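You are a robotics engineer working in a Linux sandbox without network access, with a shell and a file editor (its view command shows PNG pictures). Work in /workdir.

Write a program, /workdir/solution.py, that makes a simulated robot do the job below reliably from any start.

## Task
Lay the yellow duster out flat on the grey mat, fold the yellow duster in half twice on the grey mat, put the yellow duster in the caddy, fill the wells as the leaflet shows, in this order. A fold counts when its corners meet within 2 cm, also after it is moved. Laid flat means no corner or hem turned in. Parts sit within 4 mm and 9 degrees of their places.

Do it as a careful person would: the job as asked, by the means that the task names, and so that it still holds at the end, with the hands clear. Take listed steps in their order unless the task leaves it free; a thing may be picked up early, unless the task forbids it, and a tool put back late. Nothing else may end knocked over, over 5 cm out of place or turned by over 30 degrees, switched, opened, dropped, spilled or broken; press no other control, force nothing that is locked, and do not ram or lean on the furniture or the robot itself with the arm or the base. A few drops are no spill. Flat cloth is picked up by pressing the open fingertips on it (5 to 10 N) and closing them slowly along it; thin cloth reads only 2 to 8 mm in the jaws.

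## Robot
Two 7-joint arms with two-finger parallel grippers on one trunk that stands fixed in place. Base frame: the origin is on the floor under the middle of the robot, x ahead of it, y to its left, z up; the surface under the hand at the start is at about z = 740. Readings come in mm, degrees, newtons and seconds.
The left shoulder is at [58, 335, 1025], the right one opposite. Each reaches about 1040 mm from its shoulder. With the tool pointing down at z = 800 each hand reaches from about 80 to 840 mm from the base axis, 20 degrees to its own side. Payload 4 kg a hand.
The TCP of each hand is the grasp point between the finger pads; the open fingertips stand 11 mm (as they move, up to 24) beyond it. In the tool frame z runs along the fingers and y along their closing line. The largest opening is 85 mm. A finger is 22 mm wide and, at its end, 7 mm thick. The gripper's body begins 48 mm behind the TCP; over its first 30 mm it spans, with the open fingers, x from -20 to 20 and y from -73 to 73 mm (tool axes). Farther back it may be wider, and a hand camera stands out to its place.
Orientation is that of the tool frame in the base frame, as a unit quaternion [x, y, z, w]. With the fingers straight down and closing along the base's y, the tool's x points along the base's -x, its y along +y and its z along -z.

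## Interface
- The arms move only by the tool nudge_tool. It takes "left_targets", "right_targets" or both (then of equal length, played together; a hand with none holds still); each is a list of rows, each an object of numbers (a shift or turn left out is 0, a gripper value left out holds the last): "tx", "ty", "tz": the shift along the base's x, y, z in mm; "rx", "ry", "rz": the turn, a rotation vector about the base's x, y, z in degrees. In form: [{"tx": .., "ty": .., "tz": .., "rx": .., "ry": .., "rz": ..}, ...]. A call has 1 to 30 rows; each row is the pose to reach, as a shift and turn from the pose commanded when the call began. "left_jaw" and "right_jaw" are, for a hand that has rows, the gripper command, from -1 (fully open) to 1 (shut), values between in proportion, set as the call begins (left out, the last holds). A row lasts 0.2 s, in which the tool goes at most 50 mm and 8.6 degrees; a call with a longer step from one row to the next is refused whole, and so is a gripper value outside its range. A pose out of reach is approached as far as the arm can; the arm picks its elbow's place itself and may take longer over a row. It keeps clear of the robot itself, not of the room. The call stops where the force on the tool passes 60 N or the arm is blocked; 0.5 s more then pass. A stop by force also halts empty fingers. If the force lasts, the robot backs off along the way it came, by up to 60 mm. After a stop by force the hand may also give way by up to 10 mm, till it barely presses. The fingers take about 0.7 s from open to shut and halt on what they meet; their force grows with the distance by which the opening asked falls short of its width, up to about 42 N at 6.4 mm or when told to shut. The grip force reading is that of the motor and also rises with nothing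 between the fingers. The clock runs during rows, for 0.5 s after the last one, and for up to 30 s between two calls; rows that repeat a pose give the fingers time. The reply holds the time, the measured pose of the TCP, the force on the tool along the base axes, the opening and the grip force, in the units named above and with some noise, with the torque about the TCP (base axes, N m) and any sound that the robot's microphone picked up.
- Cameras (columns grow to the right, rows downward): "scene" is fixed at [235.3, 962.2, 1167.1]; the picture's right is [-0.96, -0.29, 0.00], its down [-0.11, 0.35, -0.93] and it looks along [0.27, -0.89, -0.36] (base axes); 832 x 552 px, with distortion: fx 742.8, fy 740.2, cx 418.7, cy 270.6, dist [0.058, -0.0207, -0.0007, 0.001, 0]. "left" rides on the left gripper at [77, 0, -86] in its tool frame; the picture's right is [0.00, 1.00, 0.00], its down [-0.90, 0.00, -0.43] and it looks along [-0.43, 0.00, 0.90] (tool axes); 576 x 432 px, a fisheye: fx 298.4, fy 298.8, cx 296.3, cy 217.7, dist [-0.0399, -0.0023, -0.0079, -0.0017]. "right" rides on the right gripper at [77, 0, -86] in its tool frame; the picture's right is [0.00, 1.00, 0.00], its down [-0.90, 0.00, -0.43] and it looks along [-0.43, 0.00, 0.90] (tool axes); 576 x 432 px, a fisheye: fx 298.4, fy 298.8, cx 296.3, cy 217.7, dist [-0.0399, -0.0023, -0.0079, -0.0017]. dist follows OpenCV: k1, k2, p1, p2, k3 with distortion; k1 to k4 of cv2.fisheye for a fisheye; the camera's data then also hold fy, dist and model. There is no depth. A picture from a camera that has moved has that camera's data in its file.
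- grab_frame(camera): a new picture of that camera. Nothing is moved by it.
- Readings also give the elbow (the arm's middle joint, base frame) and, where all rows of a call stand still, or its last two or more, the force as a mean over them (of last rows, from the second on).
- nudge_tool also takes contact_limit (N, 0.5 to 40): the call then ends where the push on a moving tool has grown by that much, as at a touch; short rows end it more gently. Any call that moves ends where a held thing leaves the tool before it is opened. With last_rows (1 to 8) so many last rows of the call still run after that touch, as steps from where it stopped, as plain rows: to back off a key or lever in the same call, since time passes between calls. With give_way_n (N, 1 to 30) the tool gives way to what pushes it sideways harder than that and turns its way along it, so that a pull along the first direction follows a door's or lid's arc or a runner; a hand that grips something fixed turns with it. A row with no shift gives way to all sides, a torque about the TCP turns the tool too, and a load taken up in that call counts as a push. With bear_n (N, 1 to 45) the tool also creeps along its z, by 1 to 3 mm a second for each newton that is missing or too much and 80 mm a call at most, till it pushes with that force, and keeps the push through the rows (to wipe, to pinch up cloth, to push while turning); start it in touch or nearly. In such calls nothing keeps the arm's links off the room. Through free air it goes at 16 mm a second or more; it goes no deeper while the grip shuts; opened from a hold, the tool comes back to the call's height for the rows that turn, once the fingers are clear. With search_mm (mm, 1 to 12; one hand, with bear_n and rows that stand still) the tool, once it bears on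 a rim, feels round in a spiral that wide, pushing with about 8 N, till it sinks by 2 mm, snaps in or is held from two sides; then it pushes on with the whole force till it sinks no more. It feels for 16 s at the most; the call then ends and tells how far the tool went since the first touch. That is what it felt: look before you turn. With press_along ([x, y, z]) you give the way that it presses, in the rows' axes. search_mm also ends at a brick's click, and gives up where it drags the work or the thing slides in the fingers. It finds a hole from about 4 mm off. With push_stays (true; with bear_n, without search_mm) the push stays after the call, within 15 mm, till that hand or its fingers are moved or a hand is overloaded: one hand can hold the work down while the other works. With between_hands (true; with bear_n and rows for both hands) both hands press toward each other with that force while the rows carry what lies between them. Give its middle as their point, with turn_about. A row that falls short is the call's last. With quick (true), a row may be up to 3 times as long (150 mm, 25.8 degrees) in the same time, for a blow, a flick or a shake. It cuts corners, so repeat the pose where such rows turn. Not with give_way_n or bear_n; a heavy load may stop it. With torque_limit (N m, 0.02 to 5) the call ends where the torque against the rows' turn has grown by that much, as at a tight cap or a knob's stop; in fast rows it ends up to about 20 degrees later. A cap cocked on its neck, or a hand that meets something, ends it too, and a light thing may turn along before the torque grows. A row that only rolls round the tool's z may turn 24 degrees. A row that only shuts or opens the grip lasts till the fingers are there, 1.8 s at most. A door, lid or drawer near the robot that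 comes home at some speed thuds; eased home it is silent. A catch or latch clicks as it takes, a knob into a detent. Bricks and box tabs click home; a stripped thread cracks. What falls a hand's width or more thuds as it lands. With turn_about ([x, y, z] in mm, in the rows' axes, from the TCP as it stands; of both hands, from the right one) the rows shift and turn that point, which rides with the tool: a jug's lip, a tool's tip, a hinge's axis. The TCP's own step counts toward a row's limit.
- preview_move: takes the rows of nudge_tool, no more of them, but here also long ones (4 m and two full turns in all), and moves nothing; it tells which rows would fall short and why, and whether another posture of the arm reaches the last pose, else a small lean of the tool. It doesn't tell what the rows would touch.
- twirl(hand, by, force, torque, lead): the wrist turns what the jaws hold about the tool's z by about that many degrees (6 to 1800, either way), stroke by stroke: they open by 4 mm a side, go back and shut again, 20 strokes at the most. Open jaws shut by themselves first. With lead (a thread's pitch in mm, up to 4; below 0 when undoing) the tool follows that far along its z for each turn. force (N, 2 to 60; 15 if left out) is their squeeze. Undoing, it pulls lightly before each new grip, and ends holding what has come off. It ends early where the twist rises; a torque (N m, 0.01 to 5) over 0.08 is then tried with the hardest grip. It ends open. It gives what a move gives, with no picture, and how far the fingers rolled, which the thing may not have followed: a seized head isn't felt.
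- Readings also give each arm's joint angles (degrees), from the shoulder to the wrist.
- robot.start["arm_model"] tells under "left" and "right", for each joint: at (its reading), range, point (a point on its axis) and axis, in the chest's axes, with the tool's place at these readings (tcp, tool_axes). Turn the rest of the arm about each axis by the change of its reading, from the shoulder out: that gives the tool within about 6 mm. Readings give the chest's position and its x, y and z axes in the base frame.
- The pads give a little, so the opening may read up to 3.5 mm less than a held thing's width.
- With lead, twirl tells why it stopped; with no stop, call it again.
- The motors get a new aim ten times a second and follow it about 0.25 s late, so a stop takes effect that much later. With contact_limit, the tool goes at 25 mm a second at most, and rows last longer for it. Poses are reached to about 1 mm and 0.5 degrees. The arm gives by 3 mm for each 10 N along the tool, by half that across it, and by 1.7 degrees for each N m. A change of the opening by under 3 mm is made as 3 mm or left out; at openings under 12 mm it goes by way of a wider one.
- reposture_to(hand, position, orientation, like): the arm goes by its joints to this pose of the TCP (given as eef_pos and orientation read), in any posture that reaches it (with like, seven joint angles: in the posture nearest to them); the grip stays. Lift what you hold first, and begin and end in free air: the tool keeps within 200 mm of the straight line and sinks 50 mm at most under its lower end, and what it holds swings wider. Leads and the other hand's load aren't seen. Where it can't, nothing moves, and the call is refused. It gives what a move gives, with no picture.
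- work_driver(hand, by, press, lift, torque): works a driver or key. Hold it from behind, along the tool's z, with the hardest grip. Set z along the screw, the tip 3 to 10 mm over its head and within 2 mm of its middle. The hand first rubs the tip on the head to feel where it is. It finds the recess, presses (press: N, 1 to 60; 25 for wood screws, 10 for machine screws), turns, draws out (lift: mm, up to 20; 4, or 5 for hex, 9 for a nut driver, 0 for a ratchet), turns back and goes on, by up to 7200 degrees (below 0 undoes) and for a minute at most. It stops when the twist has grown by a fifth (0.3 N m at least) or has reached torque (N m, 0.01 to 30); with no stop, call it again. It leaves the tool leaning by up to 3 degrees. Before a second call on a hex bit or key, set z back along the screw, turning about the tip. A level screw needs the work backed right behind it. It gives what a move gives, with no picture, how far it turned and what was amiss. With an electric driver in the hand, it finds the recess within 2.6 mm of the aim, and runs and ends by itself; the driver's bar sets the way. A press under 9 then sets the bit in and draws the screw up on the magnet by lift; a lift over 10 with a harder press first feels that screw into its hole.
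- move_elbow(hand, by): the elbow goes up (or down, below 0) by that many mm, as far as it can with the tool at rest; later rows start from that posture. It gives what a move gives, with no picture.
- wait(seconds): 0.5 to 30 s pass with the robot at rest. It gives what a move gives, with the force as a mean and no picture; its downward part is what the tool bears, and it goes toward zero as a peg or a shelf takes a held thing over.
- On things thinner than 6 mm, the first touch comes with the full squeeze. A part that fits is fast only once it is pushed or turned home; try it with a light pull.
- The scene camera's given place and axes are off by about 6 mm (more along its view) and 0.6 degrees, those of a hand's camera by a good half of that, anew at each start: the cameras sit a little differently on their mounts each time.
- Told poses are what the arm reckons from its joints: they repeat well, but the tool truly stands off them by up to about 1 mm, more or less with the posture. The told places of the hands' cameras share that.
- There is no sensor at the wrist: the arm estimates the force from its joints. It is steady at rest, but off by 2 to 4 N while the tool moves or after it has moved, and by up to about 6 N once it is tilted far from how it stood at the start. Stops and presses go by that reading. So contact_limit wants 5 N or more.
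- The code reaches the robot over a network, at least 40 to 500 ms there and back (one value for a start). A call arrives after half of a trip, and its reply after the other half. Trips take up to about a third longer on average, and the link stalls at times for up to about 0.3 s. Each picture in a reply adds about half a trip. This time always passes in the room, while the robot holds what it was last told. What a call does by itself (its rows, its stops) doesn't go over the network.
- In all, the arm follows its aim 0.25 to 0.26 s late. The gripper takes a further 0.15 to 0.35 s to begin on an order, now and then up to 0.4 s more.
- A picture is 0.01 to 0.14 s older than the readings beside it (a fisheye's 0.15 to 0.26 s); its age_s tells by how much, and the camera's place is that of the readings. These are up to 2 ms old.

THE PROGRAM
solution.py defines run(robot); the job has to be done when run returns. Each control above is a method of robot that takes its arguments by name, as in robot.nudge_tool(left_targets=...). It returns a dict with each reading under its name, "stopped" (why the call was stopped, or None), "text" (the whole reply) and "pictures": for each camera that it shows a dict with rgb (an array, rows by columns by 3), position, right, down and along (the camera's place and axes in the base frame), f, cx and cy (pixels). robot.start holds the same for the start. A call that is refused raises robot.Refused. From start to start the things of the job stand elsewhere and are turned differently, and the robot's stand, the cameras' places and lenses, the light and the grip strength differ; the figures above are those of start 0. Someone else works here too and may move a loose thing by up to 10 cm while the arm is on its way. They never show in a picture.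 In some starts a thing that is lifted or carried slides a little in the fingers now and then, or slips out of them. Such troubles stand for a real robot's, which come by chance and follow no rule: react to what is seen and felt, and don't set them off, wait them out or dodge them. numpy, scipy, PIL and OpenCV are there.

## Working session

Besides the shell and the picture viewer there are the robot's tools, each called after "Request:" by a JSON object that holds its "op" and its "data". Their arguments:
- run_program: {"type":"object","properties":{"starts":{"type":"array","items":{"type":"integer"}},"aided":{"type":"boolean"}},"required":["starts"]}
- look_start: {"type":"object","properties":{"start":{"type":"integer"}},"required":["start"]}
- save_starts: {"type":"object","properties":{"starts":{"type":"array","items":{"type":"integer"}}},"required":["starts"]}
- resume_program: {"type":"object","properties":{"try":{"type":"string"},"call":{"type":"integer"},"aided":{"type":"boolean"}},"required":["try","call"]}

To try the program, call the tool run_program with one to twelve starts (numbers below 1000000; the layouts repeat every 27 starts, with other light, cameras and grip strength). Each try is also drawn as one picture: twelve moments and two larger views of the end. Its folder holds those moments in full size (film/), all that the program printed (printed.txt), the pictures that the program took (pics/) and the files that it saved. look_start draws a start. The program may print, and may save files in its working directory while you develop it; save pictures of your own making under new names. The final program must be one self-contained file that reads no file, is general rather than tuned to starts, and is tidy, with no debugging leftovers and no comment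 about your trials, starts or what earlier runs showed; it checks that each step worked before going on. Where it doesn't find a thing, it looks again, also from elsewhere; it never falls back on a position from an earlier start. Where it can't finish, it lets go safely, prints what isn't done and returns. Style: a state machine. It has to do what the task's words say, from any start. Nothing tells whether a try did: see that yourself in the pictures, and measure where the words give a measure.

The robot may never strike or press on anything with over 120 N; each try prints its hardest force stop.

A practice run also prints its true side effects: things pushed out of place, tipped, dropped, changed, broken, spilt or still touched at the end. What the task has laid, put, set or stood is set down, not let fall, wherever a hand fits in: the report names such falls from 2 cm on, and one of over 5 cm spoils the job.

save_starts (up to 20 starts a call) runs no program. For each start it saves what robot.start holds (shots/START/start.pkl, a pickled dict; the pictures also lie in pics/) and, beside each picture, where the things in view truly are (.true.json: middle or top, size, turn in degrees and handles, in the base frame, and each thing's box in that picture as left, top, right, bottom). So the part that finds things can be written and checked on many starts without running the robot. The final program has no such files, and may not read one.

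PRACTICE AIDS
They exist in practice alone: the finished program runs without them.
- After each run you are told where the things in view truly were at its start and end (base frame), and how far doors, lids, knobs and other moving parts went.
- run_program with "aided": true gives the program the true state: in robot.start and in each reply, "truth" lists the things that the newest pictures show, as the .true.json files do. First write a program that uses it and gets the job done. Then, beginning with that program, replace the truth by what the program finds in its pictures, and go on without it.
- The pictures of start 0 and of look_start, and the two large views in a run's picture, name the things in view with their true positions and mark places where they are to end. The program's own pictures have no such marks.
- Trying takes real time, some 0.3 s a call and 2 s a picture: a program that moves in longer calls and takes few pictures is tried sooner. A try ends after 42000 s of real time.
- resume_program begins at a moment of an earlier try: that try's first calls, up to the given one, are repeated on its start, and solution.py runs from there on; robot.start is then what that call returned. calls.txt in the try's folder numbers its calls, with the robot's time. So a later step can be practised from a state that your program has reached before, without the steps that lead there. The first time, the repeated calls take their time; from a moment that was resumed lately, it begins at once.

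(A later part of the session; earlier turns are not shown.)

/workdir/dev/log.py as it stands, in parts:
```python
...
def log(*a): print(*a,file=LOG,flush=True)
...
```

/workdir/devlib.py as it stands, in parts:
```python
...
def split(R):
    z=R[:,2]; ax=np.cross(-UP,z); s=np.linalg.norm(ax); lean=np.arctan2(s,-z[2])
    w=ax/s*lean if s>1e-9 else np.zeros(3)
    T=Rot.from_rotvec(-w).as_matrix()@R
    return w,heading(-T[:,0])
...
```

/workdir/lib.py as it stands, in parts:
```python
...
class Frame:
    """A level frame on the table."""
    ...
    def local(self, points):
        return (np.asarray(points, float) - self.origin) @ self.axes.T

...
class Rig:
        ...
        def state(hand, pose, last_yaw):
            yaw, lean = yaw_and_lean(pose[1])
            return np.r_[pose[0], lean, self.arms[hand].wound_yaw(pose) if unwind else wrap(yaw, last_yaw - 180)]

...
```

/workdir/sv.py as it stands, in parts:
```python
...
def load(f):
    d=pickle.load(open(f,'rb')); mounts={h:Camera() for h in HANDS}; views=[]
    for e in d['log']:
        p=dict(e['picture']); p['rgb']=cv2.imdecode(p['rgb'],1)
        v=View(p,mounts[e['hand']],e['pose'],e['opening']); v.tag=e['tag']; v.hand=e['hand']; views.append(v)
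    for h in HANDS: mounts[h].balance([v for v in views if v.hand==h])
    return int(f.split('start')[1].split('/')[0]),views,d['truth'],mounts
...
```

```bash
cd /workdir; cat src/c_mat.py src/d_duster.py src/e_fit.py src/e_things.py
```

```text
# ---------------------------------------------------------------- seeing the mat

MAT_HALF, MAT_SEEN_HALF, MAT_Z = 180.0, 179.3, TABLE_Z + 4
SIDES = np.array([[1.0, 0, 0], [0, 1, 0], [-1, 0, 0], [0, -1, 0]])


def is_table(tint):
    return (tint[..., 0] < -0.27) & (np.abs(tint[..., 1] + 0.05) < 0.14)


def is_mat(tint):
    return (np.abs(tint[..., 0] + 0.05) < 0.11) & (tint[..., 1] > 0.03)


def is_yellow(tint):
    return (tint[..., 1] < -0.33) & (np.abs(tint[..., 0] - 0.15) < 0.2)


def grid(frame, xs, ys, z=0.0):
    return frame.world(np.stack(np.meshgrid(xs, ys, [z], indexing="ij"), -1)[:, :, 0])


def find_edges(view, points, normals, inside, outside, reach):
    """Search along the normals for a change from one tint to another.

    Returns which points have such an edge, and the pixels of these edges.
    """
    steps = np.arange(-reach - 6, reach + 6.1, 0.5)
    rgb, tint, clear = view.sample(points[:, None] + normals[:, None] * steps[:, None], view.rgb, view.tint, view.clear)
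    inner, outer = inside(tint) & (clear > 0.99), outside(tint) & (clear > 0.99)
    found, places = np.zeros(len(points), bool), []
    for i in range(len(points)):
        match = np.convolve(inner[i], np.r_[np.zeros(17), np.ones(8)], "valid") * np.convolve(outer[i], np.r_[np.ones(8), np.zeros(17)], "valid")
        if match.max() < 56:
            continue
        best = np.flatnonzero(match == match.max())
        k = int(np.median(best[np.abs(best - best[np.abs(best - len(match) / 2).argmin()]) < 12])) + 12
        before, after = rgb[i, k - 12:k - 7].mean(0), rgb[i, k + 8:k + 13].mean(0)
        share = (rgb[i, k - 7:k + 8] - after) @ (before - after) / max((before - after) @ (before - after), 1.0)
        found[i] = True
        places.append(points[i] + normals[i] * (steps[k - 7] - 0.25 + 0.5 * np.clip(share, -0.15, 1.15).sum()))
    return found, view.project(np.reshape(places, (-1, 3)))


def guess_mat(views):
    """The best place for a grey square with green table around it, or None."""
    best, cell = (0.45, None), 5.0
    xs, ys = np.arange(100, 1000, cell), np.arange(-600, 500, cell)
    for yaw in range(-44, 45, 4):
        frame = Frame([0, 0, MAT_Z], yaw)
        grey, green = np.zeros((2, len(xs), len(ys)), np.float32)
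        for view in views:
            tint, clear = view.sample(grid(frame, xs, ys), view.tint, view.clear)
            grey, green = np.maximum(grey, is_mat(tint) * clear), np.maximum(green, is_table(tint) * clear)
        size = int(2 * MAT_HALF / cell) + 1
        inner, outer = ((size + k, size + k) for k in (-2, 6))
        ring = cv2.boxFilter(green, -1, outer, normalize=False) - cv2.boxFilter(green, -1, (size, size), normalize=False)
        score = (cv2.blur(grey - 3 * green, inner) + 2 * ring / (outer[0] ** 2 - size ** 2)) / 3
        i, j = np.unravel_index(score.argmax(), score.shape)
        if score[i, j] > best[0]:
            best = score[i, j], Frame(frame.at(xs[i], ys[j]), yaw)
    return best[1]


def mat_edges(view, mat, reach):
    """The mat's outline in the view: pixels, their height, and the outward direction in the mat's frame."""
    along = np.linspace(-165, 165, 23)
    sides = np.repeat(SIDES, len(along), 0)
    points = sides * MAT_HALF + np.cross(UP, sides) * np.tile(along, 4)[:, None]
    points[sides @ mat.local(view.placed()[0]) > MAT_HALF, 2] = TABLE_Z - MAT_Z
    found, pixels = find_edges(view, mat.world(points), sides @ mat.axes, is_mat, is_table, reach)
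    return pixels, points[found, 2] + MAT_Z, sides[found]


def pad_edges(view):
    """The borders of the open fingers' dark pads: pixels, and for each a point, the way and the inward side in the tool frame."""
    lines = [([x, y, z], UP, [-np.sign(x), 0, 0]) for x in (13.5, -10.2) for y in (-42.25, 42.25) for z in range(4, -21, -6)]
    lines += [([x, y, 10.2], SIDES[0], -UP) for x in range(-4, 9, 3) for y in (-42.25, 42.25)]
    points, ways, inward = (np.array(part, float) for part in zip(*lines))
    pixels, ahead, within = (view.project(view.pose[0] + (points + by) @ view.pose[1].T) for by in (0, ways, inward))
    along = unit(ahead - pixels)
    across = along[:, ::-1] * [1, -1]
    across *= np.sign(((pixels - within) * across).sum(1))[:, None]
    steps, grey = np.arange(-9, 9.1, 0.25), view.rgb.mean(2)
    profiles = sum(cv2.remap(grey, np.float32((pixels + k * along)[:, None] + across[:, None] * steps[:, None]), None, cv2.INTER_LINEAR)
                   for k in range(-3, 4)) / 7
    slope = gaussian_filter1d(profiles, 3, axis=1, order=1)
    peaks = (slope[:, 1:-1] > np.maximum(slope[:, :-2], 1.0)) & (slope[:, 1:-1] >= slope[:, 2:])
    pixels += across * steps[peaks.argmax(1) + 1, None]
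    return [part[peaks.any(1)] for part in (pixels, points, ways, inward)]


def pad_gaps(view, edges, mount):
    pixels, points, ways, inward = edges
    place, rays = view.rays(pixels, mount)
    normals = unit(np.cross(rays @ view.pose[1], ways))
    return ((points - (place - view.pose[0]) @ view.pose[1]) * normals).sum(1) * np.sign((normals * inward).sum(1))


def robust(gaps):
    """Residuals in which outliers count for little."""
    return gaps / (1 + gaps ** 2) ** 0.4


def fit_mat(views, mat, cameras=()):
    """Fit the mat's frame to its outline in the views; with it the given cameras' mounts, from views with open fingers."""
    spread = np.tile([2.5, 2.5, 4.0, 0.25, 0.25, 0.25], len(cameras))
    for reach, with_pads in ((16, False), (5, True)):
        edges = [mat_edges(view, mat, reach) for view in views]
        pads = [(view, pad_edges(view)) for view in views if with_pads and view.camera in cameras]
        counts = (np.concatenate([edge[2] for edge in edges]) @ SIDES.T > 0.5).sum(0)
        if min(counts[0] + counts[2], counts[1] + counts[3]) < 6:
            raise Setback("the mat's edges are not in view")

        def misfit(x):
            frame, mounts = Frame([x[0], x[1], MAT_Z], x[2]), dict(zip(cameras, x[3:].reshape(-1, 6)))
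            gaps = [3 * pad_gaps(view, pad, mounts[view.camera]) for view, pad in pads]
            for view, (pixels, z, sides) in zip(views, edges):
                points = view.ground(pixels, z, mounts.get(view.camera))
                gaps.append(((frame.local(points) * sides).sum(1) - MAT_SEEN_HALF) * 400 / norm(points - view.told_place))
            return np.r_[robust(np.concatenate(gaps)), x[3:] / spread]

        x = least_squares(misfit, np.concatenate([mat.origin[:2], [mat.yaw]] + [camera.mount for camera in cameras])).x
        mat = Frame([x[0], x[1], MAT_Z], x[2])
        for camera, mount in zip(cameras, x[3:].reshape(-1, 6)):
            camera.mount = mount
    return mat
# ---------------------------------------------------------------- seeing the duster

DUSTER = 302.0


class Patch:
    """The largest yellow patch on a level of a frame, seen from above. Its points are in that frame."""

    def __init__(self, views, frame, xs, ys, z=1.0):
        xs, ys = np.arange(*xs, 1.0), np.arange(*ys, 1.0)
        cells = grid(frame, xs, ys, z)
        yellow, known = np.zeros((2, len(xs), len(ys)), bool)
        for view in views:
            tint, raw, clear = view.sample(cells, view.tint, view.raw, view.clear)
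            glaring = (raw[..., :2].min(-1) > 245) & (raw[..., 2] < 225)
            yellow |= (is_yellow(tint) | glaring) & (clear > 0.99) & ~known
            known |= clear > 0.99
        known[[0, -1]] = known[:, [0, -1]] = False
        solid = cv2.morphologyEx(np.uint8(yellow), cv2.MORPH_OPEN, np.ones((3, 3), np.uint8))
        contours = cv2.findContours(solid, cv2.RETR_EXTERNAL, cv2.CHAIN_APPROX_NONE)[0]
        contour = max(contours, key=cv2.contourArea, default=None)
        if contour is None or cv2.contourArea(contour) < 1500:
            raise Setback("the duster is not in view")
        j, i = contour[:, 0].T
        self.frame, self.area = frame, cv2.contourArea(contour)
        self.outline = np.c_[xs[i], ys[j], np.full(len(i), z)]
        self.is_edge = cv2.erode(np.uint8(known), np.ones((5, 5), np.uint8))[i, j] > 0
        self.edge = self.outline[self.is_edge]
        centre, size, angle = cv2.minAreaRect(np.float32(self.outline[:, :2]))
        self.centre, self.yaw = np.array([*centre, z]), wrap(2 * 2 * angle) / 4
        self.size = np.ptp(self.outline @ toward(self.yaw)), np.ptp(self.outline @ toward(self.yaw + 90))

    def corner(self, angle):
        """The corner that points toward the angle, or None where it is hidden."""
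        way = toward(angle)
        tip = (self.outline @ way).argmax()
        if not self.is_edge[norm(self.outline - self.outline[tip]) < 6].all():
            return None
        return self.outline[tip] + 1.5 * way

    def corners(self, yaw=None):
        """Far right, far left, near left and near right."""
        yaw = self.yaw if yaw is None else yaw
        return [self.corner(yaw + angle) for angle in (-45, 45, 135, 225)]

    def extent(self, angle, low, high):
        """How far the edge lies toward the angle, in the band from low to high across it."""
        along, across = self.outline @ toward(angle), self.outline @ np.abs(toward(angle + 90))
        ends = []
        for middle in np.arange(low, high + 1, 2.0):
            band = np.flatnonzero(np.abs(across - middle) < 1)
            if len(band) and self.is_edge[band[along[band].argmax()]]:
                ends.append(along[band].max() + 0.5)
        if len(ends) < 3:
            raise Setback("an edge of the duster is hidden")
        return float(np.median(ends))

    def span(self, angle, low, high):
        return self.extent(angle, low, high) + self.extent(angle + 180, low, high)

    def hollows(self, corners):
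        """For the side after each corner, how far the outline falls back behind the line to the next corner."""
        depths = []
        for first, second in zip(corners, np.roll(corners, -1, 0)):
            x, y, _ = Frame(first, heading(second - first)).local(self.edge).T
            beside = (x > 20) & (x < norm(second - first) - 20) & (y < np.minimum(x, norm(second - first) - x))
            depths.append(np.percentile(y[beside], 95) if beside.any() else 0.0)
        return np.array(depths)


def is_quarter(patch):
    return np.abs(np.subtract(patch.size, DUSTER / 2)).max() < 35


def layer_offset(view, mat, corner, out, along):
    """How far the upper layer's corner lies beyond the lower one's, outward and along one edge.

    Seen aslant, that edge is a thin dark line on the lower layer. Also returns how clear the line is.
    """
    light = cv2.GaussianBlur(np.float32(view.raw), (0, 0), 0.6) + 8
    lines = 1 - light / cv2.morphologyEx(light, cv2.MORPH_CLOSE, np.ones((5, 5), np.uint8))
    u, v = np.meshgrid(np.arange(-50, 30, 0.5), np.arange(-85, 35, 0.5), indexing="ij")
    tint, raw, dark = view.sample(mat.world(corner + u[..., None] * out + v[..., None] * along), view.tint, view.raw, lines)
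    glaring = (raw[..., :2].min(-1) > 250) & (raw[..., 0] >= raw[..., 2])
    dark = np.minimum(np.where(glaring, dark[..., 2], dark.mean(-1)), 0.07)
    cloth = cv2.morphologyEx(np.uint8((tint[..., 1] < -0.2) & (tint[..., 0] > -0.1) | glaring), cv2.MORPH_OPEN, np.ones((5, 5), np.uint8))

    def farthest(reach, part=True):
        return np.argmax(np.where((cloth > 0) & part, reach, -np.inf))

    end = v.flat[farthest(u + v)]
    near = (cv2.erode(cloth, np.ones((7, 7), np.uint8)) > 0) & (v > end - 50) & (v < end - 3)
    best = 0, 0, 0
    for slope in np.linspace(-0.3, 0.3, 25):
        bins = np.int32(2 * (u + 100 - slope * (v - end)))[near]
        strength = np.bincount(bins, dark[near], 400) / (np.bincount(bins, None, 400) + 40)
        best = max(best, (strength.max(), strength.argmax() / 2 - 99.75, slope))
    strength, place, slope = best
    beyond = u - place - slope * (v - end)
    lower, upper = farthest(u + v, beyond > 1), farthest(v, np.abs(beyond + 3.25) < 1.75)
    return place + slope * (v.flat[upper] - end) - u.flat[lower], v.flat[upper] - v.flat[lower], strength
# ---------------------------------------------------------------- fitting models to views

CHANCE = np.random.default_rng(0)


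def ramp(value, low, high):
    return np.clip((value - low) / (high - low), 0, 1)


def hue_likeness(tint, typical, spread):
    """How much a tint is the typical one, which light may have made paler."""
    hue = np.degrees(np.arctan2(tint[..., 1], tint[..., 0]))
    return np.exp(-(wrap(hue - heading(typical)) / spread) ** 4) * ramp(norm(tint), 0.2, 0.38)


def grey_likeness(tint, typical, spread):
    return np.exp(-(norm(tint - np.float32(typical)) / spread) ** 2)


COLOURS = {
    "red": lambda tint, light: hue_likeness(tint, (0.76, 0.05), 22),
    "blue": lambda tint, light: hue_likeness(tint, (-0.32, 0.48), 25),
    "green": lambda tint, light: hue_likeness(tint, (-0.50, -0.34), 16),
    "orange": lambda tint, light: hue_likeness(tint, (0.44, -0.44), 18),
    "gold": lambda tint, light: hue_likeness(tint, (0.14, -0.50), 15),
    "wood": lambda tint, light: grey_likeness(tint, (0.13, -0.18), 0.14),
    "table": lambda tint, light: grey_likeness(tint, TABLE_TINT, 0.15),
    "black": lambda tint, light: grey_likeness(tint, (-0.02, 0.07), 0.2) * ramp(light, -0.05, -0.35),
    "silver": lambda tint, light: grey_likeness(tint, (-0.03, 0.09), 0.09) * ramp(light, -0.35, -0.05) * ramp(light, 0.9, 0.35),
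    "white": lambda tint, light: grey_likeness(tint, (0.0, 0.02), 0.13) * ramp(light, -0.2, 0.2),
}


class Evidence:
    """What a view says about points: their colour, and whether an edge runs through them."""

    def __init__(self, view):
        self.view, self.place, self.maps = view, view.placed()[0], {}
        table = is_table(view.tint) & view.clear
        brightness = np.median(view.rgb[table if table.sum() > 2000 else view.clear, 1]) + 8
        self.light = np.log((cv2.blur(view.rgb.mean(2), (3, 3)) + 8) / brightness)
        self.image = np.dstack([cv2.GaussianBlur(view.rgb, (0, 0), 0.7) / brightness, view.clear]).astype(np.float32)

    def colour(self, name, points):
        """The likeness to the colour, and whether the points are in clear sight."""
        if name not in self.maps:
            self.maps[name] = np.dstack([COLOURS[name](self.view.tint, self.light), self.view.clear]).astype(np.float32)
        values = self.view.sample(points, self.maps[name])[0]
        return values[..., 0], values[..., 1] > 0.99

    def edge(self, points, ways, width):
        """The contrast across lines through the points, from 0 to 1, and whether they are in clear sight."""
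        across = unit(np.cross(ways, points - self.place)) * (width + norm(points - self.place)[..., None] / 400)
        first, second = (self.view.sample(points + sign * across, self.image)[0] for sign in (1, -1))
        contrast = norm(first[..., :3] - second[..., :3])
        return contrast / (contrast + 0.3), np.minimum(first[..., 3], second[..., 3]) > 0.99


def pooled(findings):
    """The mean of values over their points in clear sight, in all views; lower where few are."""
    values, clear = (np.concatenate(part, axis=-1) for part in zip(*findings))
    return (values * clear).sum(-1) / (clear.sum(-1) + 0.1 * clear.shape[-1])


def climb(score, guesses, spread, settle=lambda guesses: guesses, scales=(4, 3, 2, 1.5, 1, 0.7, 0.5, 0.3), tries=40):
    """Improve each guess by random steps that shrink. Returns the best one and its score.

    The score takes rows of guesses and the width, in mm, over which edges are to be felt.
    """
    for scale in scales:
        steps = CHANCE.normal(size=(len(guesses), tries, len(spread))) * spread * scale
        steps *= CHANCE.uniform(0.2, 1, (len(guesses), tries, 1)) * (np.arange(tries) > 0)[:, None]
        trials = settle((guesses[:, None] + steps).reshape(-1, len(spread)))
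        scores = score(trials, scale / 2).reshape(len(guesses), tries)
        order = np.argsort(-scores.max(1))[:max(2 * len(guesses) // 3, 1)]
        guesses = trials.reshape(len(guesses), tries, -1)[order, scores.argmax(1)[order]]
    return guesses[0], scores.max()


def distinct(guesses, scores, count, spread):
    """The best guesses that differ from each other by the spread."""
    chosen = []
    while len(chosen) < count and scores.max() > -1:
        chosen.append(guesses[scores.argmax()])
        scores = np.where(norm((guesses - chosen[-1]) / spread) < 1, -1, scores)
    return np.array(chosen)
# ---------------------------------------------------------------- the bottles

@dataclass(frozen=True)
class Kind:
    """A bottle's colours, its radius, and the heights of its shoulder, its neck, its cap's rim and its top."""
    name: str
    colour: str
    cap: str
    radius: float
    shoulder: float
    neck: float
    rim: float
    height: float


PAINT, GLUE, DAUBER = (15.0, 56, 62, 74, 74), (17.0, 56, 62, 74, 92), (11.0, 46, 46, 56, 60)
CAP_RADIUS, MIDDLE = 9.8, 28.0

# In the order of the leaflet's steps and wells.
KINDS = [Kind("silver paint", "silver", "white", *PAINT), Kind("gold paint", "gold", "white", *PAINT),
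         Kind("black paint", "black", "white", *PAINT), Kind("glue", "white", "orange", *GLUE),
         *(Kind(colour + " dauber", colour, "white", *DAUBER) for colour in ("red", "blue", "green", "orange"))]


class Bottle:
    """A bottle at a place. Its guess is the point MIDDLE above its foot, then its axis from foot to cap."""

    def __init__(self, kind, guess, score=1.0):
        self.kind, self.guess, self.score = kind, np.array(guess, float), score
        self.middle, self.axis = self.guess[:3], self.guess[3:]

    @classmethod
    def standing(cls, kind, foot):
        return cls(kind, np.r_[foot + UP * MIDDLE, UP])

    def at(self, height):
        return self.middle + np.multiply.outer(np.subtract(height, MIDDLE), self.axis)

    def gap(self, other):
        return norm(self.at([0, 60]) - other.at([0, 60])).max()

    def balls(self):
        """Middles and radii of balls that fill it."""
        kind = self.kind
        heights = np.r_[np.linspace(0.6 * kind.radius, kind.neck - 0.6 * kind.radius, 8), kind.rim - 6, kind.height - 5]
        return np.c_[self.at(heights), [kind.radius] * 8 + [CAP_RADIUS, 6]]
```

```bash
cd /workdir; cat src/f_caddy.py src/g_bottles.py; cat build.py dev/log.py dev/x9.py
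```

```text
# ---------------------------------------------------------------- seeing the caddy and the leaflet

CADDY_Z, CADDY_DEPTH = TABLE_Z + 30, 24.0
CADDY_HALF, BAY_X, BAY_HALF = (155.0, 103.0), -49.0, (100.0, 97.0)
WELL_ROWS, WELL_PITCH, WELL_PLAY = (127.8, 76.0), 47.75, 2.0
LEAFLET_HALF, LEAFLET_SLOPE = 210.0, np.array([193.0, 0.0, 265.0])


def line(start, end, step):
    """Points along a line, and its direction at each."""
    start, end = np.array(start, float), np.array(end, float)
    count = int(norm(end - start) / step) + 1
    return np.c_[start + (end - start) * ((np.arange(count) + 0.5) / count)[:, None], np.tile(unit(end - start), (count, 1))]


def rectangle(x, half, step, z=0.0):
    corners = [[x + half[0] * i, half[1] * j, z] for i, j in ((1, 1), (-1, 1), (-1, -1), (1, -1))]
    return np.concatenate([line(corners[k - 1], corners[k], step) for k in range(4)])


def well_place(kind):
    """The middle of the well's mouth in the caddy's frame. The wells are filled from the left, back row first."""
    row, column = divmod(KINDS.index(kind), 4)
    return np.array([WELL_ROWS[row], (1.5 - column) * WELL_PITCH, 0.0])


def fit_frame(views, z, lines, patches, guesses):
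    """Fit a level frame at the height z, given guesses of its x, y and yaw. Returns it with its score.

    In that frame there are edges along the lines, and each patch of points has, or has not, a colour.
    """
    def score(guesses, width):
        cos, sin = np.cos(np.radians(guesses[:, 2:])), np.sin(np.radians(guesses[:, 2:]))

        def turned(v):
            return np.stack(np.broadcast_arrays(cos * v[:, 0] - sin * v[:, 1], sin * v[:, 0] + cos * v[:, 1], v[:, 2]), -1)

        origins = np.c_[guesses[:, :2], np.full(len(guesses), z)][:, None]
        total = pooled([view.edge(origins + turned(lines[:, :3]), turned(lines[:, 3:]), width) for view in views])
        for points, colour, wanted in patches:
            findings = [view.colour(colour, origins + turned(points)) for view in views]
            total = total * np.sqrt(pooled([(value if wanted else 1 - value, clear) for value, clear in findings]))
        return total

    spread = np.array([1, 1, 0.4])
    best, value = climb(score, distinct(guesses, score(guesses, 5), 12, 15 * spread), spread, scales=(10, 7, 5, 3, 2, 1, 0.6, 0.3))
    return Frame([*best[:2], z], best[2]), value


def guesses_round(frame, reach, swing, count):
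    return np.r_[frame.origin[:2], frame.yaw] + CHANCE.uniform(-1, 1, (count, 3)) * [reach, reach, swing]


def fit_caddy(views, guesses, empty=KINDS):
    """The frame at the middle of the caddy's top, with x toward the wells."""
    ways = np.array([toward(angle) for angle in range(18, 360, 36)])
    rims = [np.c_[well_place(kind) + ways * (kind.radius + WELL_PLAY), np.cross(UP, ways)] for kind in empty]
    lines = np.concatenate([rectangle(0, CADDY_HALF, 20), rectangle(BAY_X, BAY_HALF, 30), *rims])
    plate = np.array([[x, y * WELL_PITCH, 0] for x in (58, 100, 147) for y in range(-2, 3)])
    around = rectangle(0, np.add(CADDY_HALF, 15), 60, TABLE_Z - CADDY_Z)[:, :3]
    return fit_frame(views, CADDY_Z, lines, [(plate, "wood", True), (around, "wood", False)], guesses)


def leaflet_edges(step):
    right, left = np.outer([-1, 1], [0, LEAFLET_HALF, 0])
    return np.concatenate([line(right, left, step), line(left, left + LEAFLET_SLOPE, step), line(right, right + LEAFLET_SLOPE, step)])


def fit_leaflet(views, guesses):
    """The frame at the middle of the leaflet's lower edge, with x the way that it leans."""
    foot = line([0, -LEAFLET_HALF, 0], [0, LEAFLET_HALF, 0], 25)[:, :3]
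    face = np.concatenate([foot + LEAFLET_SLOPE * share for share in (0.03, 0.2)])
    around = np.concatenate([foot - [10, 0, 0], [[x, y * (LEAFLET_HALF + 12), 0] for x in (-10, 0, 10) for y in (-1, 1)]])
    return fit_frame(views, TABLE_Z, leaflet_edges(20), [(face, "table", False), (around, "table", True)], guesses)
# ---------------------------------------------------------------- seeing the bottles

BOARD_Z = TABLE_Z + 6
BOTTLE_SPREAD = np.array([1, 1, 0.6, 0.04, 0.04, 0.04])


def bottle_score(kind, views, guesses, width):
    """How well the views show such a bottle at each guess.

    Its marks have a height, a radius and an arc: 0 at the outline's side, 1 facing the camera, -1 facing away.
    """
    outline = [(h, kind.radius, 0) for h in np.linspace(3, kind.shoulder - 3, 6)]
    outline += [(h, CAP_RADIUS, 0) for h in (kind.neck + 4, kind.rim - 2)]
    outline += [(h, r, arc) for h, r, arcs in ((0, kind.radius, (0.3, 0.6, 0.9)), (kind.rim, CAP_RADIUS, (-0.4, -0.8)),
                                               (kind.neck, CAP_RADIUS, (0.5, 0.85)), (kind.shoulder, kind.radius, (-0.25,))) for arc in arcs]
    body = list(itertools.product((5, 14, 24, kind.shoulder - 6), [kind.radius], (0.45, 0.8)))
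    cap = [(kind.rim - 2, 5, 0), (kind.rim - 2, 6, 0.7)]
    heights, radii, arcs = np.repeat(outline + body + cap, 2, 0).T
    sides = np.resize([1, -1], len(arcs))
    first_body, first_cap = 2 * len(outline), 2 * len(outline + body)
    middles, axes = guesses[:, None, :3], guesses[:, None, 3:]
    spine = middles + axes * (heights - MIDDLE)[:, None]
    edges, bodies, caps = [], [], []
    for view in views:
        across = np.cross(axes, view.place - middles)
        grazing = np.arcsin(np.minimum(radii / np.maximum(norm(across), 1), 0.9))
        from_below = ((view.place - spine) * axes).sum(-1) < 0
        facing = np.sign(arcs) * np.where(from_below & np.isin(heights, (0, kind.rim)), -1, 1)
        angles = (grazing + np.abs(arcs) * (facing * np.pi / 2 - grazing))[..., None]
        across, front = unit(across) * sides[:, None], np.cross(unit(across), axes)
        points = spine + radii[:, None] * (np.cos(angles) * across + np.sin(angles) * front)
        ways = np.where(arcs[:, None] == 0, axes, np.cos(angles) * front - np.sin(angles) * across)
        edges.append(view.edge(points[:, :first_body], ways[:, :first_body], width))
        bodies.append(view.colour(kind.colour, points[:, first_body:first_cap]))
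        caps.append(view.colour(kind.cap, points[:, first_cap:]))
    return pooled(edges) * np.sqrt(pooled(bodies) * (0.1 + 0.9 * pooled(caps)))


def shows_cap(bottle, view):
    """Whether the cap's colour is where a standing bottle would have its cap."""
    ring = bottle.at(bottle.kind.rim) + [5 * toward(angle) for angle in range(0, 360, 30)]
    return pooled([view.colour(bottle.kind.cap, ring)]) > 0.4


def is_over(frame, half, points, x=0.0):
    return (np.abs(frame.local(points)[..., :2] - [x, 0]) < half).all(-1)


def at_rest(kind, guesses, caddy):
    """The guesses, changed so that they stand, lean or lie on the table, the board or the caddy."""
    on_caddy = is_over(caddy, CADDY_HALF, guesses[:, :3])
    tilt = np.degrees(np.arccos(unit(guesses[:, 3:])[:, 2]))
    tilt = np.radians(np.where(tilt < 20, 0, np.where((tilt > 85) & ~on_caddy, 90, np.minimum(tilt, 130))))
    axes = unit(level(guesses[:, 3:])) * np.sin(tilt)[:, None] + UP * np.cos(tilt)[:, None]
    above = MIDDLE * np.abs(np.cos(tilt)) + kind.radius * np.sin(tilt)
    return np.c_[guesses[:, :2], np.clip(guesses[:, 2], TABLE_Z + above, np.where(on_caddy, CADDY_Z, BOARD_Z) + above), axes]


def fit_bottle(kind, views, seeds, caddy, others):
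    """The best bottle of the kind with its middle near one of the seeds, and not inside the others."""
    balls = np.concatenate([other.balls() for other in others] + [np.zeros((1, 4))])

    def score(guesses, width):
        free = (norm(guesses[:, None, :3] - balls[:, :3]) > balls[:, 3] + kind.radius - 6).all(1)
        leaning = (guesses[:, 5] < 0.99) & (np.abs(guesses[:, 5]) > 0.01)
        return bottle_score(kind, views, guesses, width) * free * (1 - 0.06 * leaning)

    def settle(guesses):
        return at_rest(kind, guesses, caddy)

    rise = np.where(is_over(caddy, CADDY_HALF, seeds), CHANCE.uniform(-0.6, 1, len(seeds)),
                    ramp(seeds[:, 2], TABLE_Z + kind.radius + 4, TABLE_Z + MIDDLE + 4) ** 2)[:, None]
    guesses = settle(np.c_[seeds, unit(level(CHANCE.normal(size=seeds.shape))) * np.sqrt(1 - rise ** 2) + UP * rise])
    guesses = distinct(guesses, score(guesses, 2.5), 20, 10 * BOTTLE_SPREAD)
    return Bottle(kind, *climb(score, guesses, BOTTLE_SPREAD, settle, (5, 4, 4, 3, 2, 2, 1, 1, 0.5, 0.3)))


def refit_bottle(bottle, views, caddy, others):
    """Search again round a bottle."""
    return fit_bottle(bottle.kind, views, bottle.middle + CHANCE.normal(size=(1500, 3)) * [8, 8, 4], caddy, others)


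def find_bottle(kind, views, caddy, ys, heights, others):
    """Search a band of the table along the caddy for the bottle, most of all where its colour is."""
    places = np.stack([grid(caddy, np.arange(-260, 340, 5.0), np.arange(*ys, 5.0), TABLE_Z + z - CADDY_Z) for z in heights], 2)
    likeness = pooled([view.colour(kind.colour, places[..., None, :]) for view in views])
    weights = np.maximum(cv2.blur(likeness, (3, 3)) - 0.7 * cv2.blur(likeness, (13, 13)), 0).ravel() ** 3 + 1e-9
    seeds = CHANCE.choice(places.reshape(-1, 3), 3000, p=weights / weights.sum())
    first = fit_bottle(kind, views, seeds + CHANCE.normal(size=seeds.shape) * 2, caddy, others)
    return max(first, refit_bottle(first, views, caddy, others), key=lambda bottle: bottle.score)
"""python build.py [devfile ...]  -> solution.py (src/[a-y]_*.py, then dev files)"""
import glob,sys
parts=[open(f).read().strip('\n') for f in sorted(glob.glob('/workdir/src/[a-y]_*.py'))]
open('/workdir/lib.py','w').write('\n\n\n'.join(parts)+'\n')
parts+=[open(f).read().strip('\n') for f in sys.argv[1:]]
open('/workdir/solution.py','w').write('\n\n\n'.join(parts)+'\n')
# dev logging
import pickle, functools, os
LOG=open('log.txt','w'); TRUTH={}; VIEWS=[]
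def log(*a): print(*a,file=LOG,flush=True)
def note(r):
    for t in r.get('truth') or []: TRUTH[t['name']+('_top' if 'top' in t else '')]=t
class Spy:
    def __init__(s,robot): s.r=robot; s.start=robot.start; s.Refused=robot.Refused; s.n=0; note(robot.start)
    def __getattr__(s,name):
        def f(**k):
            r=getattr(s.r,name)(**k); s.n+=1; note(r)
            if name=='grab_frame': log(s.n,'look',k['camera'],rel())
            elif name!='preview_move':
                hs=[h for h in HANDS if h+'_targets' in k or k.get('hand')==h]
                log(s.n,name[:5],'t%.0f'%r['time'],*['%s p%s F%s w%.1f g%.0f q%s'%(h[0],np.round(r[h+'_eef_pos']).astype(int).tolist(),np.round(r[h+'_wrist_force']).astype(int).tolist(),r[h+'_width'],r[h+'_grip_force'],np.round(r[h+'_joint angles']).astype(int).tolist()) for h in hs],r['stopped'] or '',r.get('sound') or '')
            return r
        return f
BOT={}
def rel():
    if JOB and JOB.caddy:
        out=[]
        for k,t in TRUTH.items():
            if ('paint' in k or 'glue' in k or k=='caddy') and 'shirt' not in k:
                now=[*t['centre'],t['tilt'],t['yaw'] if k=='caddy' else 0]
                if k not in BOT or np.abs(np.subtract(now,BOT[k])).max()>1: BOT[k]=now; out.append('%s%s'%(k[:3],[int(x) for x in now]))
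        if JOB.bottles or JOB.filled: return ' '.join(out)
    if 'yellow duster' not in TRUTH or 'grey mat' not in TRUTH: return ''
    t=TRUTH['grey mat']; m=JOB.mat if JOB and JOB.mat else Frame([*t['centre'][:2],744],wrap(t['yaw']+90)); d=TRUTH['yellow duster']
    return '%s top %d open %.2f'%(np.round(m.local(d['own_corners'])).astype(int).tolist(),d['top_z']-744,d['lies_open'])
JOB=None
log(os.getcwd()); np.set_printoptions(suppress=True,linewidth=200)
Job.note=lambda self,*a: log('#>',*a)
Job.patted=lambda self: (self.rig.look(RIGHT), log('## patted',rel()))
def peek_held(self):
    self.rig.look(LEFT); b=self.in_hand(); log('#> inhand',self.rig.robot.n,b.kind.name,b.guess.round(4).tolist())
Job.peek_held=peek_held
def traced(f):
    @functools.wraps(f)
    def g(self,*a,**k):
        log('##',f.__name__,self.rig.robot.n,rel())
        pickle.dump(dict(state=f.__name__,cameras={h:(c.mount,c.gains) for h,c in self.rig.cameras.items()},mat=self.mat and (self.mat.origin,self.mat.yaw)),open('state.pkl','wb'))
        try: return f(self,*a,**k)
        except Setback as e: log('!!',f.__name__,e); raise
    return g
for name in 'survey find_duster clear_corners lay_flat check_flat stretch fold_once check_strip fold_twice untuck smooth_packet recover_duster look_around stow check_stowed find_bottles fetch set_aside insert check_wells finish recover_bottle'.split():
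    if hasattr(Job,name): setattr(Job,name,traced(getattr(Job,name)))
_view=Rig.view
def view(self,hand,picture):
    p=dict(picture); p['rgb']=cv2.imencode('.png',p['rgb'])[1]
    pickle.dump(dict(hand=hand,picture=p,pose=self.pose(hand),opening=self.opening(hand),truth=dict(TRUTH),mount=self.cameras[hand].mount,gains=self.cameras[hand].gains),open('view%03d%s.pkl'%(self.robot.n,hand[0]),'wb'))
    return _view(self,hand,picture)
Rig.view=view
def run(robot):
    global JOB
    JOB=Job(Spy(robot)); JOB.run(); log('## end',JOB.rig.robot.n,rel())
_sw=ClothHands.sweep_edge
def sweep_edge(self,hand,edge,tool,outward):
    _sw(self,hand,edge,tool,outward); self.look(LEFT); log('#> pin',self.force(RIGHT).round())
ClothHands.sweep_edge=sweep_edge
MOST_SETBACKS=2
_rec=Job.recovery
Job.recovery=lambda self: None if self.folds==2 else _rec(self)
Job.find_bottles=lambda self: None
Job.finish=lambda self: None
```

```bash
cd /workdir; ls runs | tail -30; ls runs/115_start432 runs/115_start432/film; grep -n "force\|stopped" runs/115_start432/log.txt | head; cat f3.sh; cat dev/_tr.py | head -40
```

```text
108_start412
109_start412
110_start412
111_start412
112_start412
113_start412
114_start401
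114_start408
114_start411
114_start412
114_start413
114_start414
114_start415
114_start416
114_start418
114_start423
114_start433
114_start435
115_start401
115_start414
115_start418
115_start423
115_start432
115_start438
115_start443
115_start446
115_start449
115_start453
115_start454
115_start458
runs/115_start432:
calls.txt
film
film.png
log.txt
pics
printed.txt
solution.py
state.pkl
view000l.pkl
view000r.pkl
view003r.pkl
view005r.pkl
view008l.pkl
view010l.pkl
view013r.pkl
view020r.pkl
view027r.pkl
view030l.pkl
view042r.pkl
view058l.pkl
view060l.pkl
view062l.pkl
view070l.pkl
view072l.pkl
view074l.pkl
view082l.pkl
view084l.pkl
view086l.pkl
view111l.pkl
view113l.pkl
view115l.pkl
view117l.pkl
view118r.pkl
view126l.pkl
view128l.pkl
view130l.pkl
view132l.pkl
view133r.pkl
view149l.pkl
view159l.pkl
view166r.pkl
view175l.pkl
view177l.pkl
view179l.pkl
view197l.pkl

runs/115_start432/film:
00_0s.png
01_23s.png
02_49s.png
03_66s.png
04_95s.png
05_117s.png
06_147s.png
07_174s.png
08_216s.png
09_257s.png
10_324s.png
11_369s.png
177:151 nudge t279 r p[458, -598, 962] F[0, 4, -1] w0.0 g18 q[-42, 28, -13, 86, 7, 66, 78] stopped in row 11 (right hand): the force on the tool passed its limit at 116 N (the readings are from after the stop); the commanded pose is now the measured one 
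#!/bin/bash
# f3.sh RUN : one line a start: corners c0 c1 c2 relative to c3 at the strip, the packet, after the pat, before the stow and at the end
python - "$@" <<'P'
import glob,re,sys,numpy as np
def arr(l):
    m=re.search(r'(\[\[.*\]\]) top',l); return np.array(eval(m[1]),float) if m else None
def fmt(a): return ' '.join('%3d,%3d'%tuple(r[:2]) for r in a)
def gap(c): return np.linalg.norm(c[:,None]-c,axis=2).max()
def one(c): return fmt((c-c[3])[:3])+' z%2d =%2d'%(c[2,2]-c[3,2],gap(c))
for d in sorted(sum([glob.glob(f'runs/{r}_*') for r in sys.argv[1:]],[])):
    L=open(d+'/log.txt').read(); var=re.search('## var (.*)',L); var=var[1] if var else ''
    bad=re.findall('!! (.*)',L); out=[d[-3:],var]
    def at(s): return L[L.rindex('## '+s):].split('\n')
    def look(s): return arr(next((l for l in at(s) if ' look ' in l),at(s)[0]))
    try:
        if '## fold_twice' in L: b=arr(at('fold_twice')[0]); out+=['|',fmt([b[0]-b[3],b[1]-b[2]]),'w'+' '.join(re.findall('#> grip (.*)',L[:L.find('## find_bottles')]))]
        if '## smooth_packet' in L: out+=['|',one(arr(next(l for l in L[L.index('## smooth_packet'):].split('\n') if ' look ' in l)))]
        if '## patted' in L: out+=['|',one(look('patted'))]
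        if '## stow' in L: out+=['|',one(arr(at('stow')[0]))]
        if '## check_stowed' in L: out+=['|',one(look('check_stowed'))]
    except Exception as e: out+=[repr(e)]
    print(*out,*bad)
P
import glob,re,sys,numpy as np
for d in sorted(sum([glob.glob(f'runs/{r}_*') for r in sys.argv[1:]],[])):
    L=open(d+'/log.txt').read()
    if '## fold_twice' not in L: continue
    L=L[L.index('## fold_twice'):]; L=L[:L.find('## patted')]
    A=[np.array(eval(m)) for m in re.findall(r'(\[\[.*\]\]) top',L)]
    U=[A[0]]+[b for a,b in zip(A,A[1:]) if np.abs(a-b).max()>1]
    print(d[-3:],re.findall('#> grip (.*)',L),' | '.join('c0 %d,%d c3 %d,%d'%(*(u-U[0])[0,:2],*(u-U[0])[3,:2])+(' c1 %d,%d c2 %d,%d'%(*(u-U[0])[1,:2],*(u-U[0])[2,:2]) if u[1,1]>60 and u[1,2]<30 else '') for u in U[1:]))
```

View /workdir/runs/115_start432/film.png

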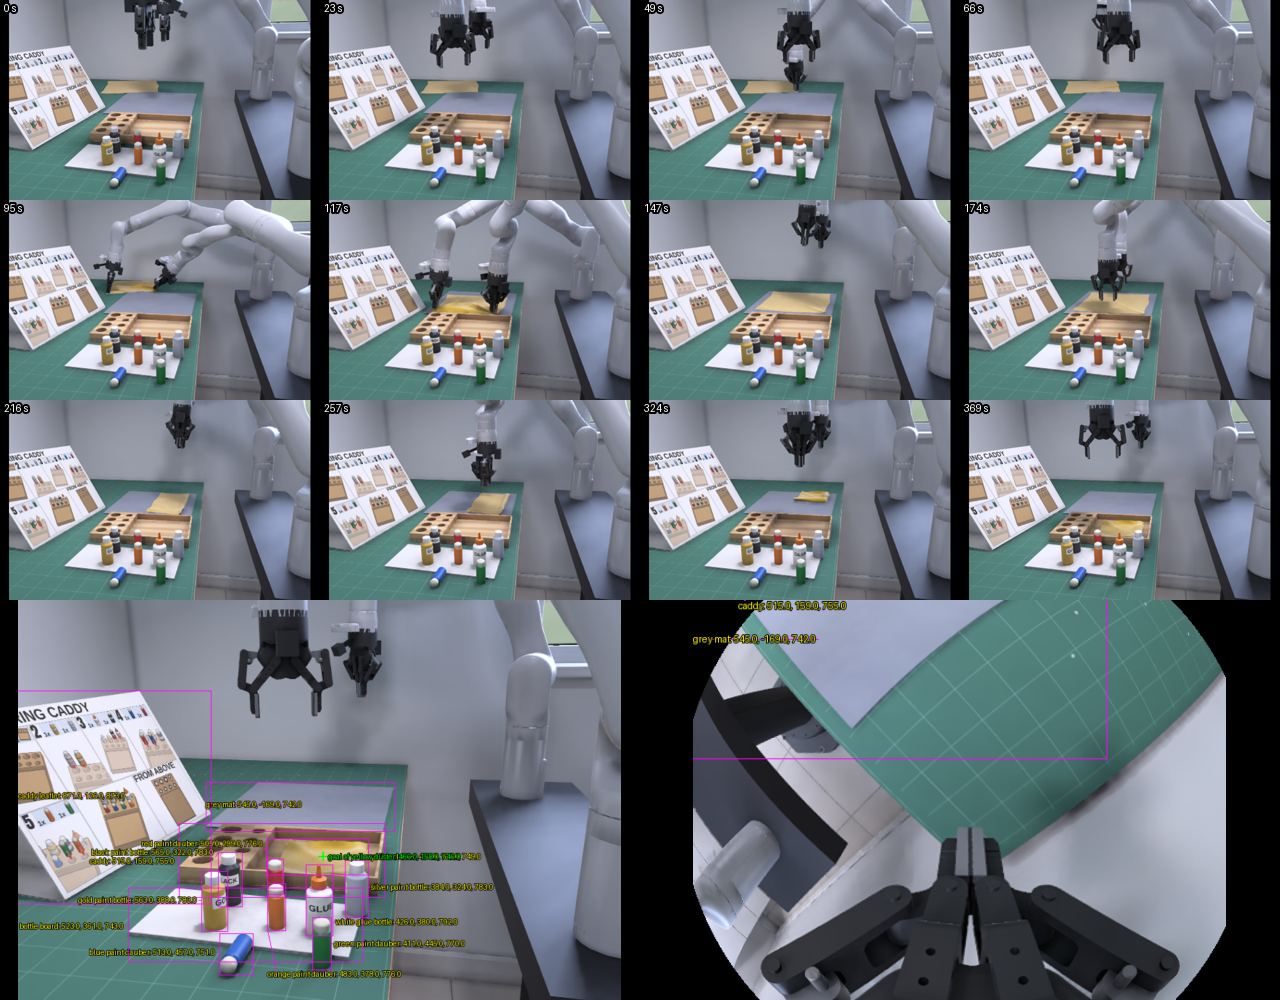

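```bash
cd /workdir; for d in runs/1[01]*_start* runs/0[89]*_start*; do [ -f $d/log.txt ] && python - $d <<'E'
import re,sys
L=open(sys.argv[1]+'/log.txt').read()
out=[]
for l in L.split('\n'):
    m=re.search(r'r p\[(-?\d+), (-?\d+), (-?\d+)\]',l)
    if m: out.append(tuple(map(int,m.groups())))
if out:
    mn=min(out,key=lambda p:p[1]); s=int(sys.argv[1].split('start')[1][:3])
    print(s%27,sys.argv[1][5:],mn,re.findall(r'limit at (\d+) N',L))
E
done | sort -n | awk '{print}' | head -0; python - <<'E'
import glob,re,collections
R=collections.defaultdict(list)
for d in sorted(glob.glob('/workdir/runs/*_start*')):
    try: L=open(d+'/log.txt').read()
    except: continue
    s=int(re.search(r'start(\d+)',d)[1])
    out=[tuple(map(int,m)) for m in re.findall(r'r p\[(-?\d+), (-?\d+), (-?\d+)\]',L)]
    if out and int(d.split('/')[-1][:3])>=80: R[s%27].append((min(out,key=lambda p:p[1]),d.split('/')[-1],re.findall(r'limit at (\d+) N',L)))
for k in sorted(R): print(k,min(R[k]),[(r[1],r[2]) for r in R[k] if r[2]])
E
```

```text
0 ((458, -598, 962), '115_start432', ['116']) [('115_start432', ['116'])]
1 ((345, -295, 983), '086_start298', []) []
2 ((459, -404, 984), '103_start407', []) []
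3 ((405, -345, 984), '097_start381', []) []
4 ((556, -325, 984), '087_start328', []) []
5 ((450, -300, 984), '103_start410', []) []
6 ((477, -448, 984), '088_start357', []) []
7 ((393, -339, 984), '109_start412', []) []
8 ((545, -296, 984), '086_start305', []) []
9 ((505, -583, 964), '115_start414', []) []
10 ((435, -361, 984), '088_start361', []) []
11 ((528, -395, 984), '087_start335', []) []
12 ((410, -315, 984), '081_start228', []) []
13 ((482, -440, 964), '115_start418', []) []
14 ((577, -404, 984), '102_start392', []) []
15 ((350, -365, 984), '082_start258', []) []
16 ((672, -309, 1044), '090_start367', []) []
17 ((427, -464, 985), '083_start287', []) []
18 ((450, -541, 964), '115_start423', []) []
19 ((460, -305, 984), '087_start343', []) []
20 ((465, -280, 984), '080_start209', []) []
21 ((511, -416, 984), '080_start210', []) []
22 ((531, -420, 984), '090_start373', []) [('115_start454', ['74'])]
23 ((365, -296, 984), '090_start374', []) []
24 ((419, -291, 984), '080_start213', []) []
25 ((465, -295, 984), '103_start403', []) []
26 ((453, -545, 961), '115_start458', []) []
```

```bash
cd /workdir; python - <<'E'
import glob,re,pickle,numpy as np
from lib import *
for d in sorted(glob.glob('runs/115_*')):
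    L=open(d+'/log.txt').read(); st=pickle.load(open(d+'/state.pkl','rb')); m=Frame(*st['mat'])
    P=[(m.local(np.array(list(map(float,x[:3])))).round(),x[3][-150:-60]) for x in re.findall(r'r p\[(-?\d+), (-?\d+), (-?\d+)\](.*)',L)]
    p=min(P,key=lambda p:p[0][1]); print(d[-3:],m.origin.round(),round(m.yaw),p[0],p[1] if 'limit' in p[1] else '')
E
grep -n "stopped in" runs/115_*/log.txt | cut -c1-260; python - <<'E'
import json,glob
f=sorted(glob.glob('/workdir/shots/*/pics/*scene*.true.json'))[:1]
print(f)
for t in json.load(open(f[0])) if f else []: print(str(t)[:300])
E
```

```text
401 [445.   0. 744.] 1 [ -80. -440.  220.] 
414 [ 588. -142.  744.] 0 [ -80. -441.  220.] 
418 [592.  -6. 744.] -4 [ -81. -440.  220.] 
423 [ 532. -101.  744.] 0 [ -81. -440.  220.] 
432 [ 544. -170.  744.] -1 [ -77. -429.  218.] w 11 (right hand): the force on the tool passed its limit at 116 N (the readings are from 
438 [ 541. -152.  744.] 3 [ -81. -440.  220.] 
443 [ 595. -101.  744.] 4 [ -81. -440.  221.] 
446 [ 640. -109.  744.] 3 [ -80. -434.  219.] 
449 [ 495. -170.  744.] 2 [ -75. -422.  215.] 
453 [ 588. -125.  744.] 1 [ -75. -416.  217.] 
454 [ 594. -124.  744.] 4 [ -77. -418.  216.] ow 11 (right hand): the force on the tool passed its limit at 74 N (the readings are from 
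458 [ 544. -118.  744.] -2 [ -78. -429.  217.] 
runs/115_start423/log.txt:201:174 nudge t320 l p[462, -96, 774] F[0, 0, 1] w10.0 g0 q[0, 63, -43, 104, -46, 7, 27] stopped in row 2 (left hand): the held thing left the tool; the commanded pose is now the measured one 
runs/115_start432/log.txt:177:151 nudge t279 r p[458, -598, 962] F[0, 4, -1] w0.0 g18 q[-42, 28, -13, 86, 7, 66, 78] stopped in row 11 (right hand): the force on the tool passed its limit at 116 N (the readings are from after the stop); the commanded pose is n
runs/115_start446/log.txt:100:86 nudge t180 l p[635, 28, 772] F[1, 1, -1] w0.5 g0 q[26, 62, -3, 55, 3, 63, 55] stopped in row 1 (left hand): the held thing left the tool; the commanded pose is now the measured one 
runs/115_start446/log.txt:178:155 nudge t293 r p[584, -547, 963] F[-2, -1, 2] w0.0 g23 q[-27, 39, -9, 65, 6, 76, 72] stopped in row 11 (right hand): the arm was blocked (forearm on something outside); the commanded pose is now the measured one 
runs/115_start449/log.txt:140:120 nudge t237 l p[411, -57, 768] F[0, 0, 2] w28.2 g0 q[51, 46, 8, 93, -12, 39, -39] stopped in row 2 (left hand): the held thing left the tool; the commanded pose is now the measured one 
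runs/115_start449/log.txt:150:128 nudge t248 r p[437, -595, 959] F[-2, 0, 1] w0.0 g30 q[-44, 26, -13, 90, 6, 64, 84] stopped in row 11 (right hand): the arm was blocked (forearm on something outside); the commanded pose is now the measured one 
runs/115_start453/log.txt:176:152 nudge t282 r p[516, -542, 961] F[1, -2, 0] w0.0 g34 q[-32, 31, -10, 81, 5, 68, 74] stopped in row 11 (right hand): the arm was blocked; the commanded pose is now the measured one 
runs/115_start454/log.txt:140:120 nudge t229 r p[545, -546, 960] F[1, -1, 1] w0.0 g26 q[-31, 35, -12, 75, 7, 71, 73] stopped in row 11 (right hand): the force on the tool passed its limit at 74 N (the readings are from after the stop); the commanded pose is no
runs/115_start458/log.txt:162:138 nudge t249 r p[453, -545, 961] F[-1, 0, 2] w0.0 g36 q[-30, 24, -1, 93, 0, 64, 78] stopped in row 11 (right hand): the arm was blocked (forearm on something outside); the commanded pose is now the measured one 
['/workdir/shots/0/pics/000_scene.true.json']
time_s
things
```

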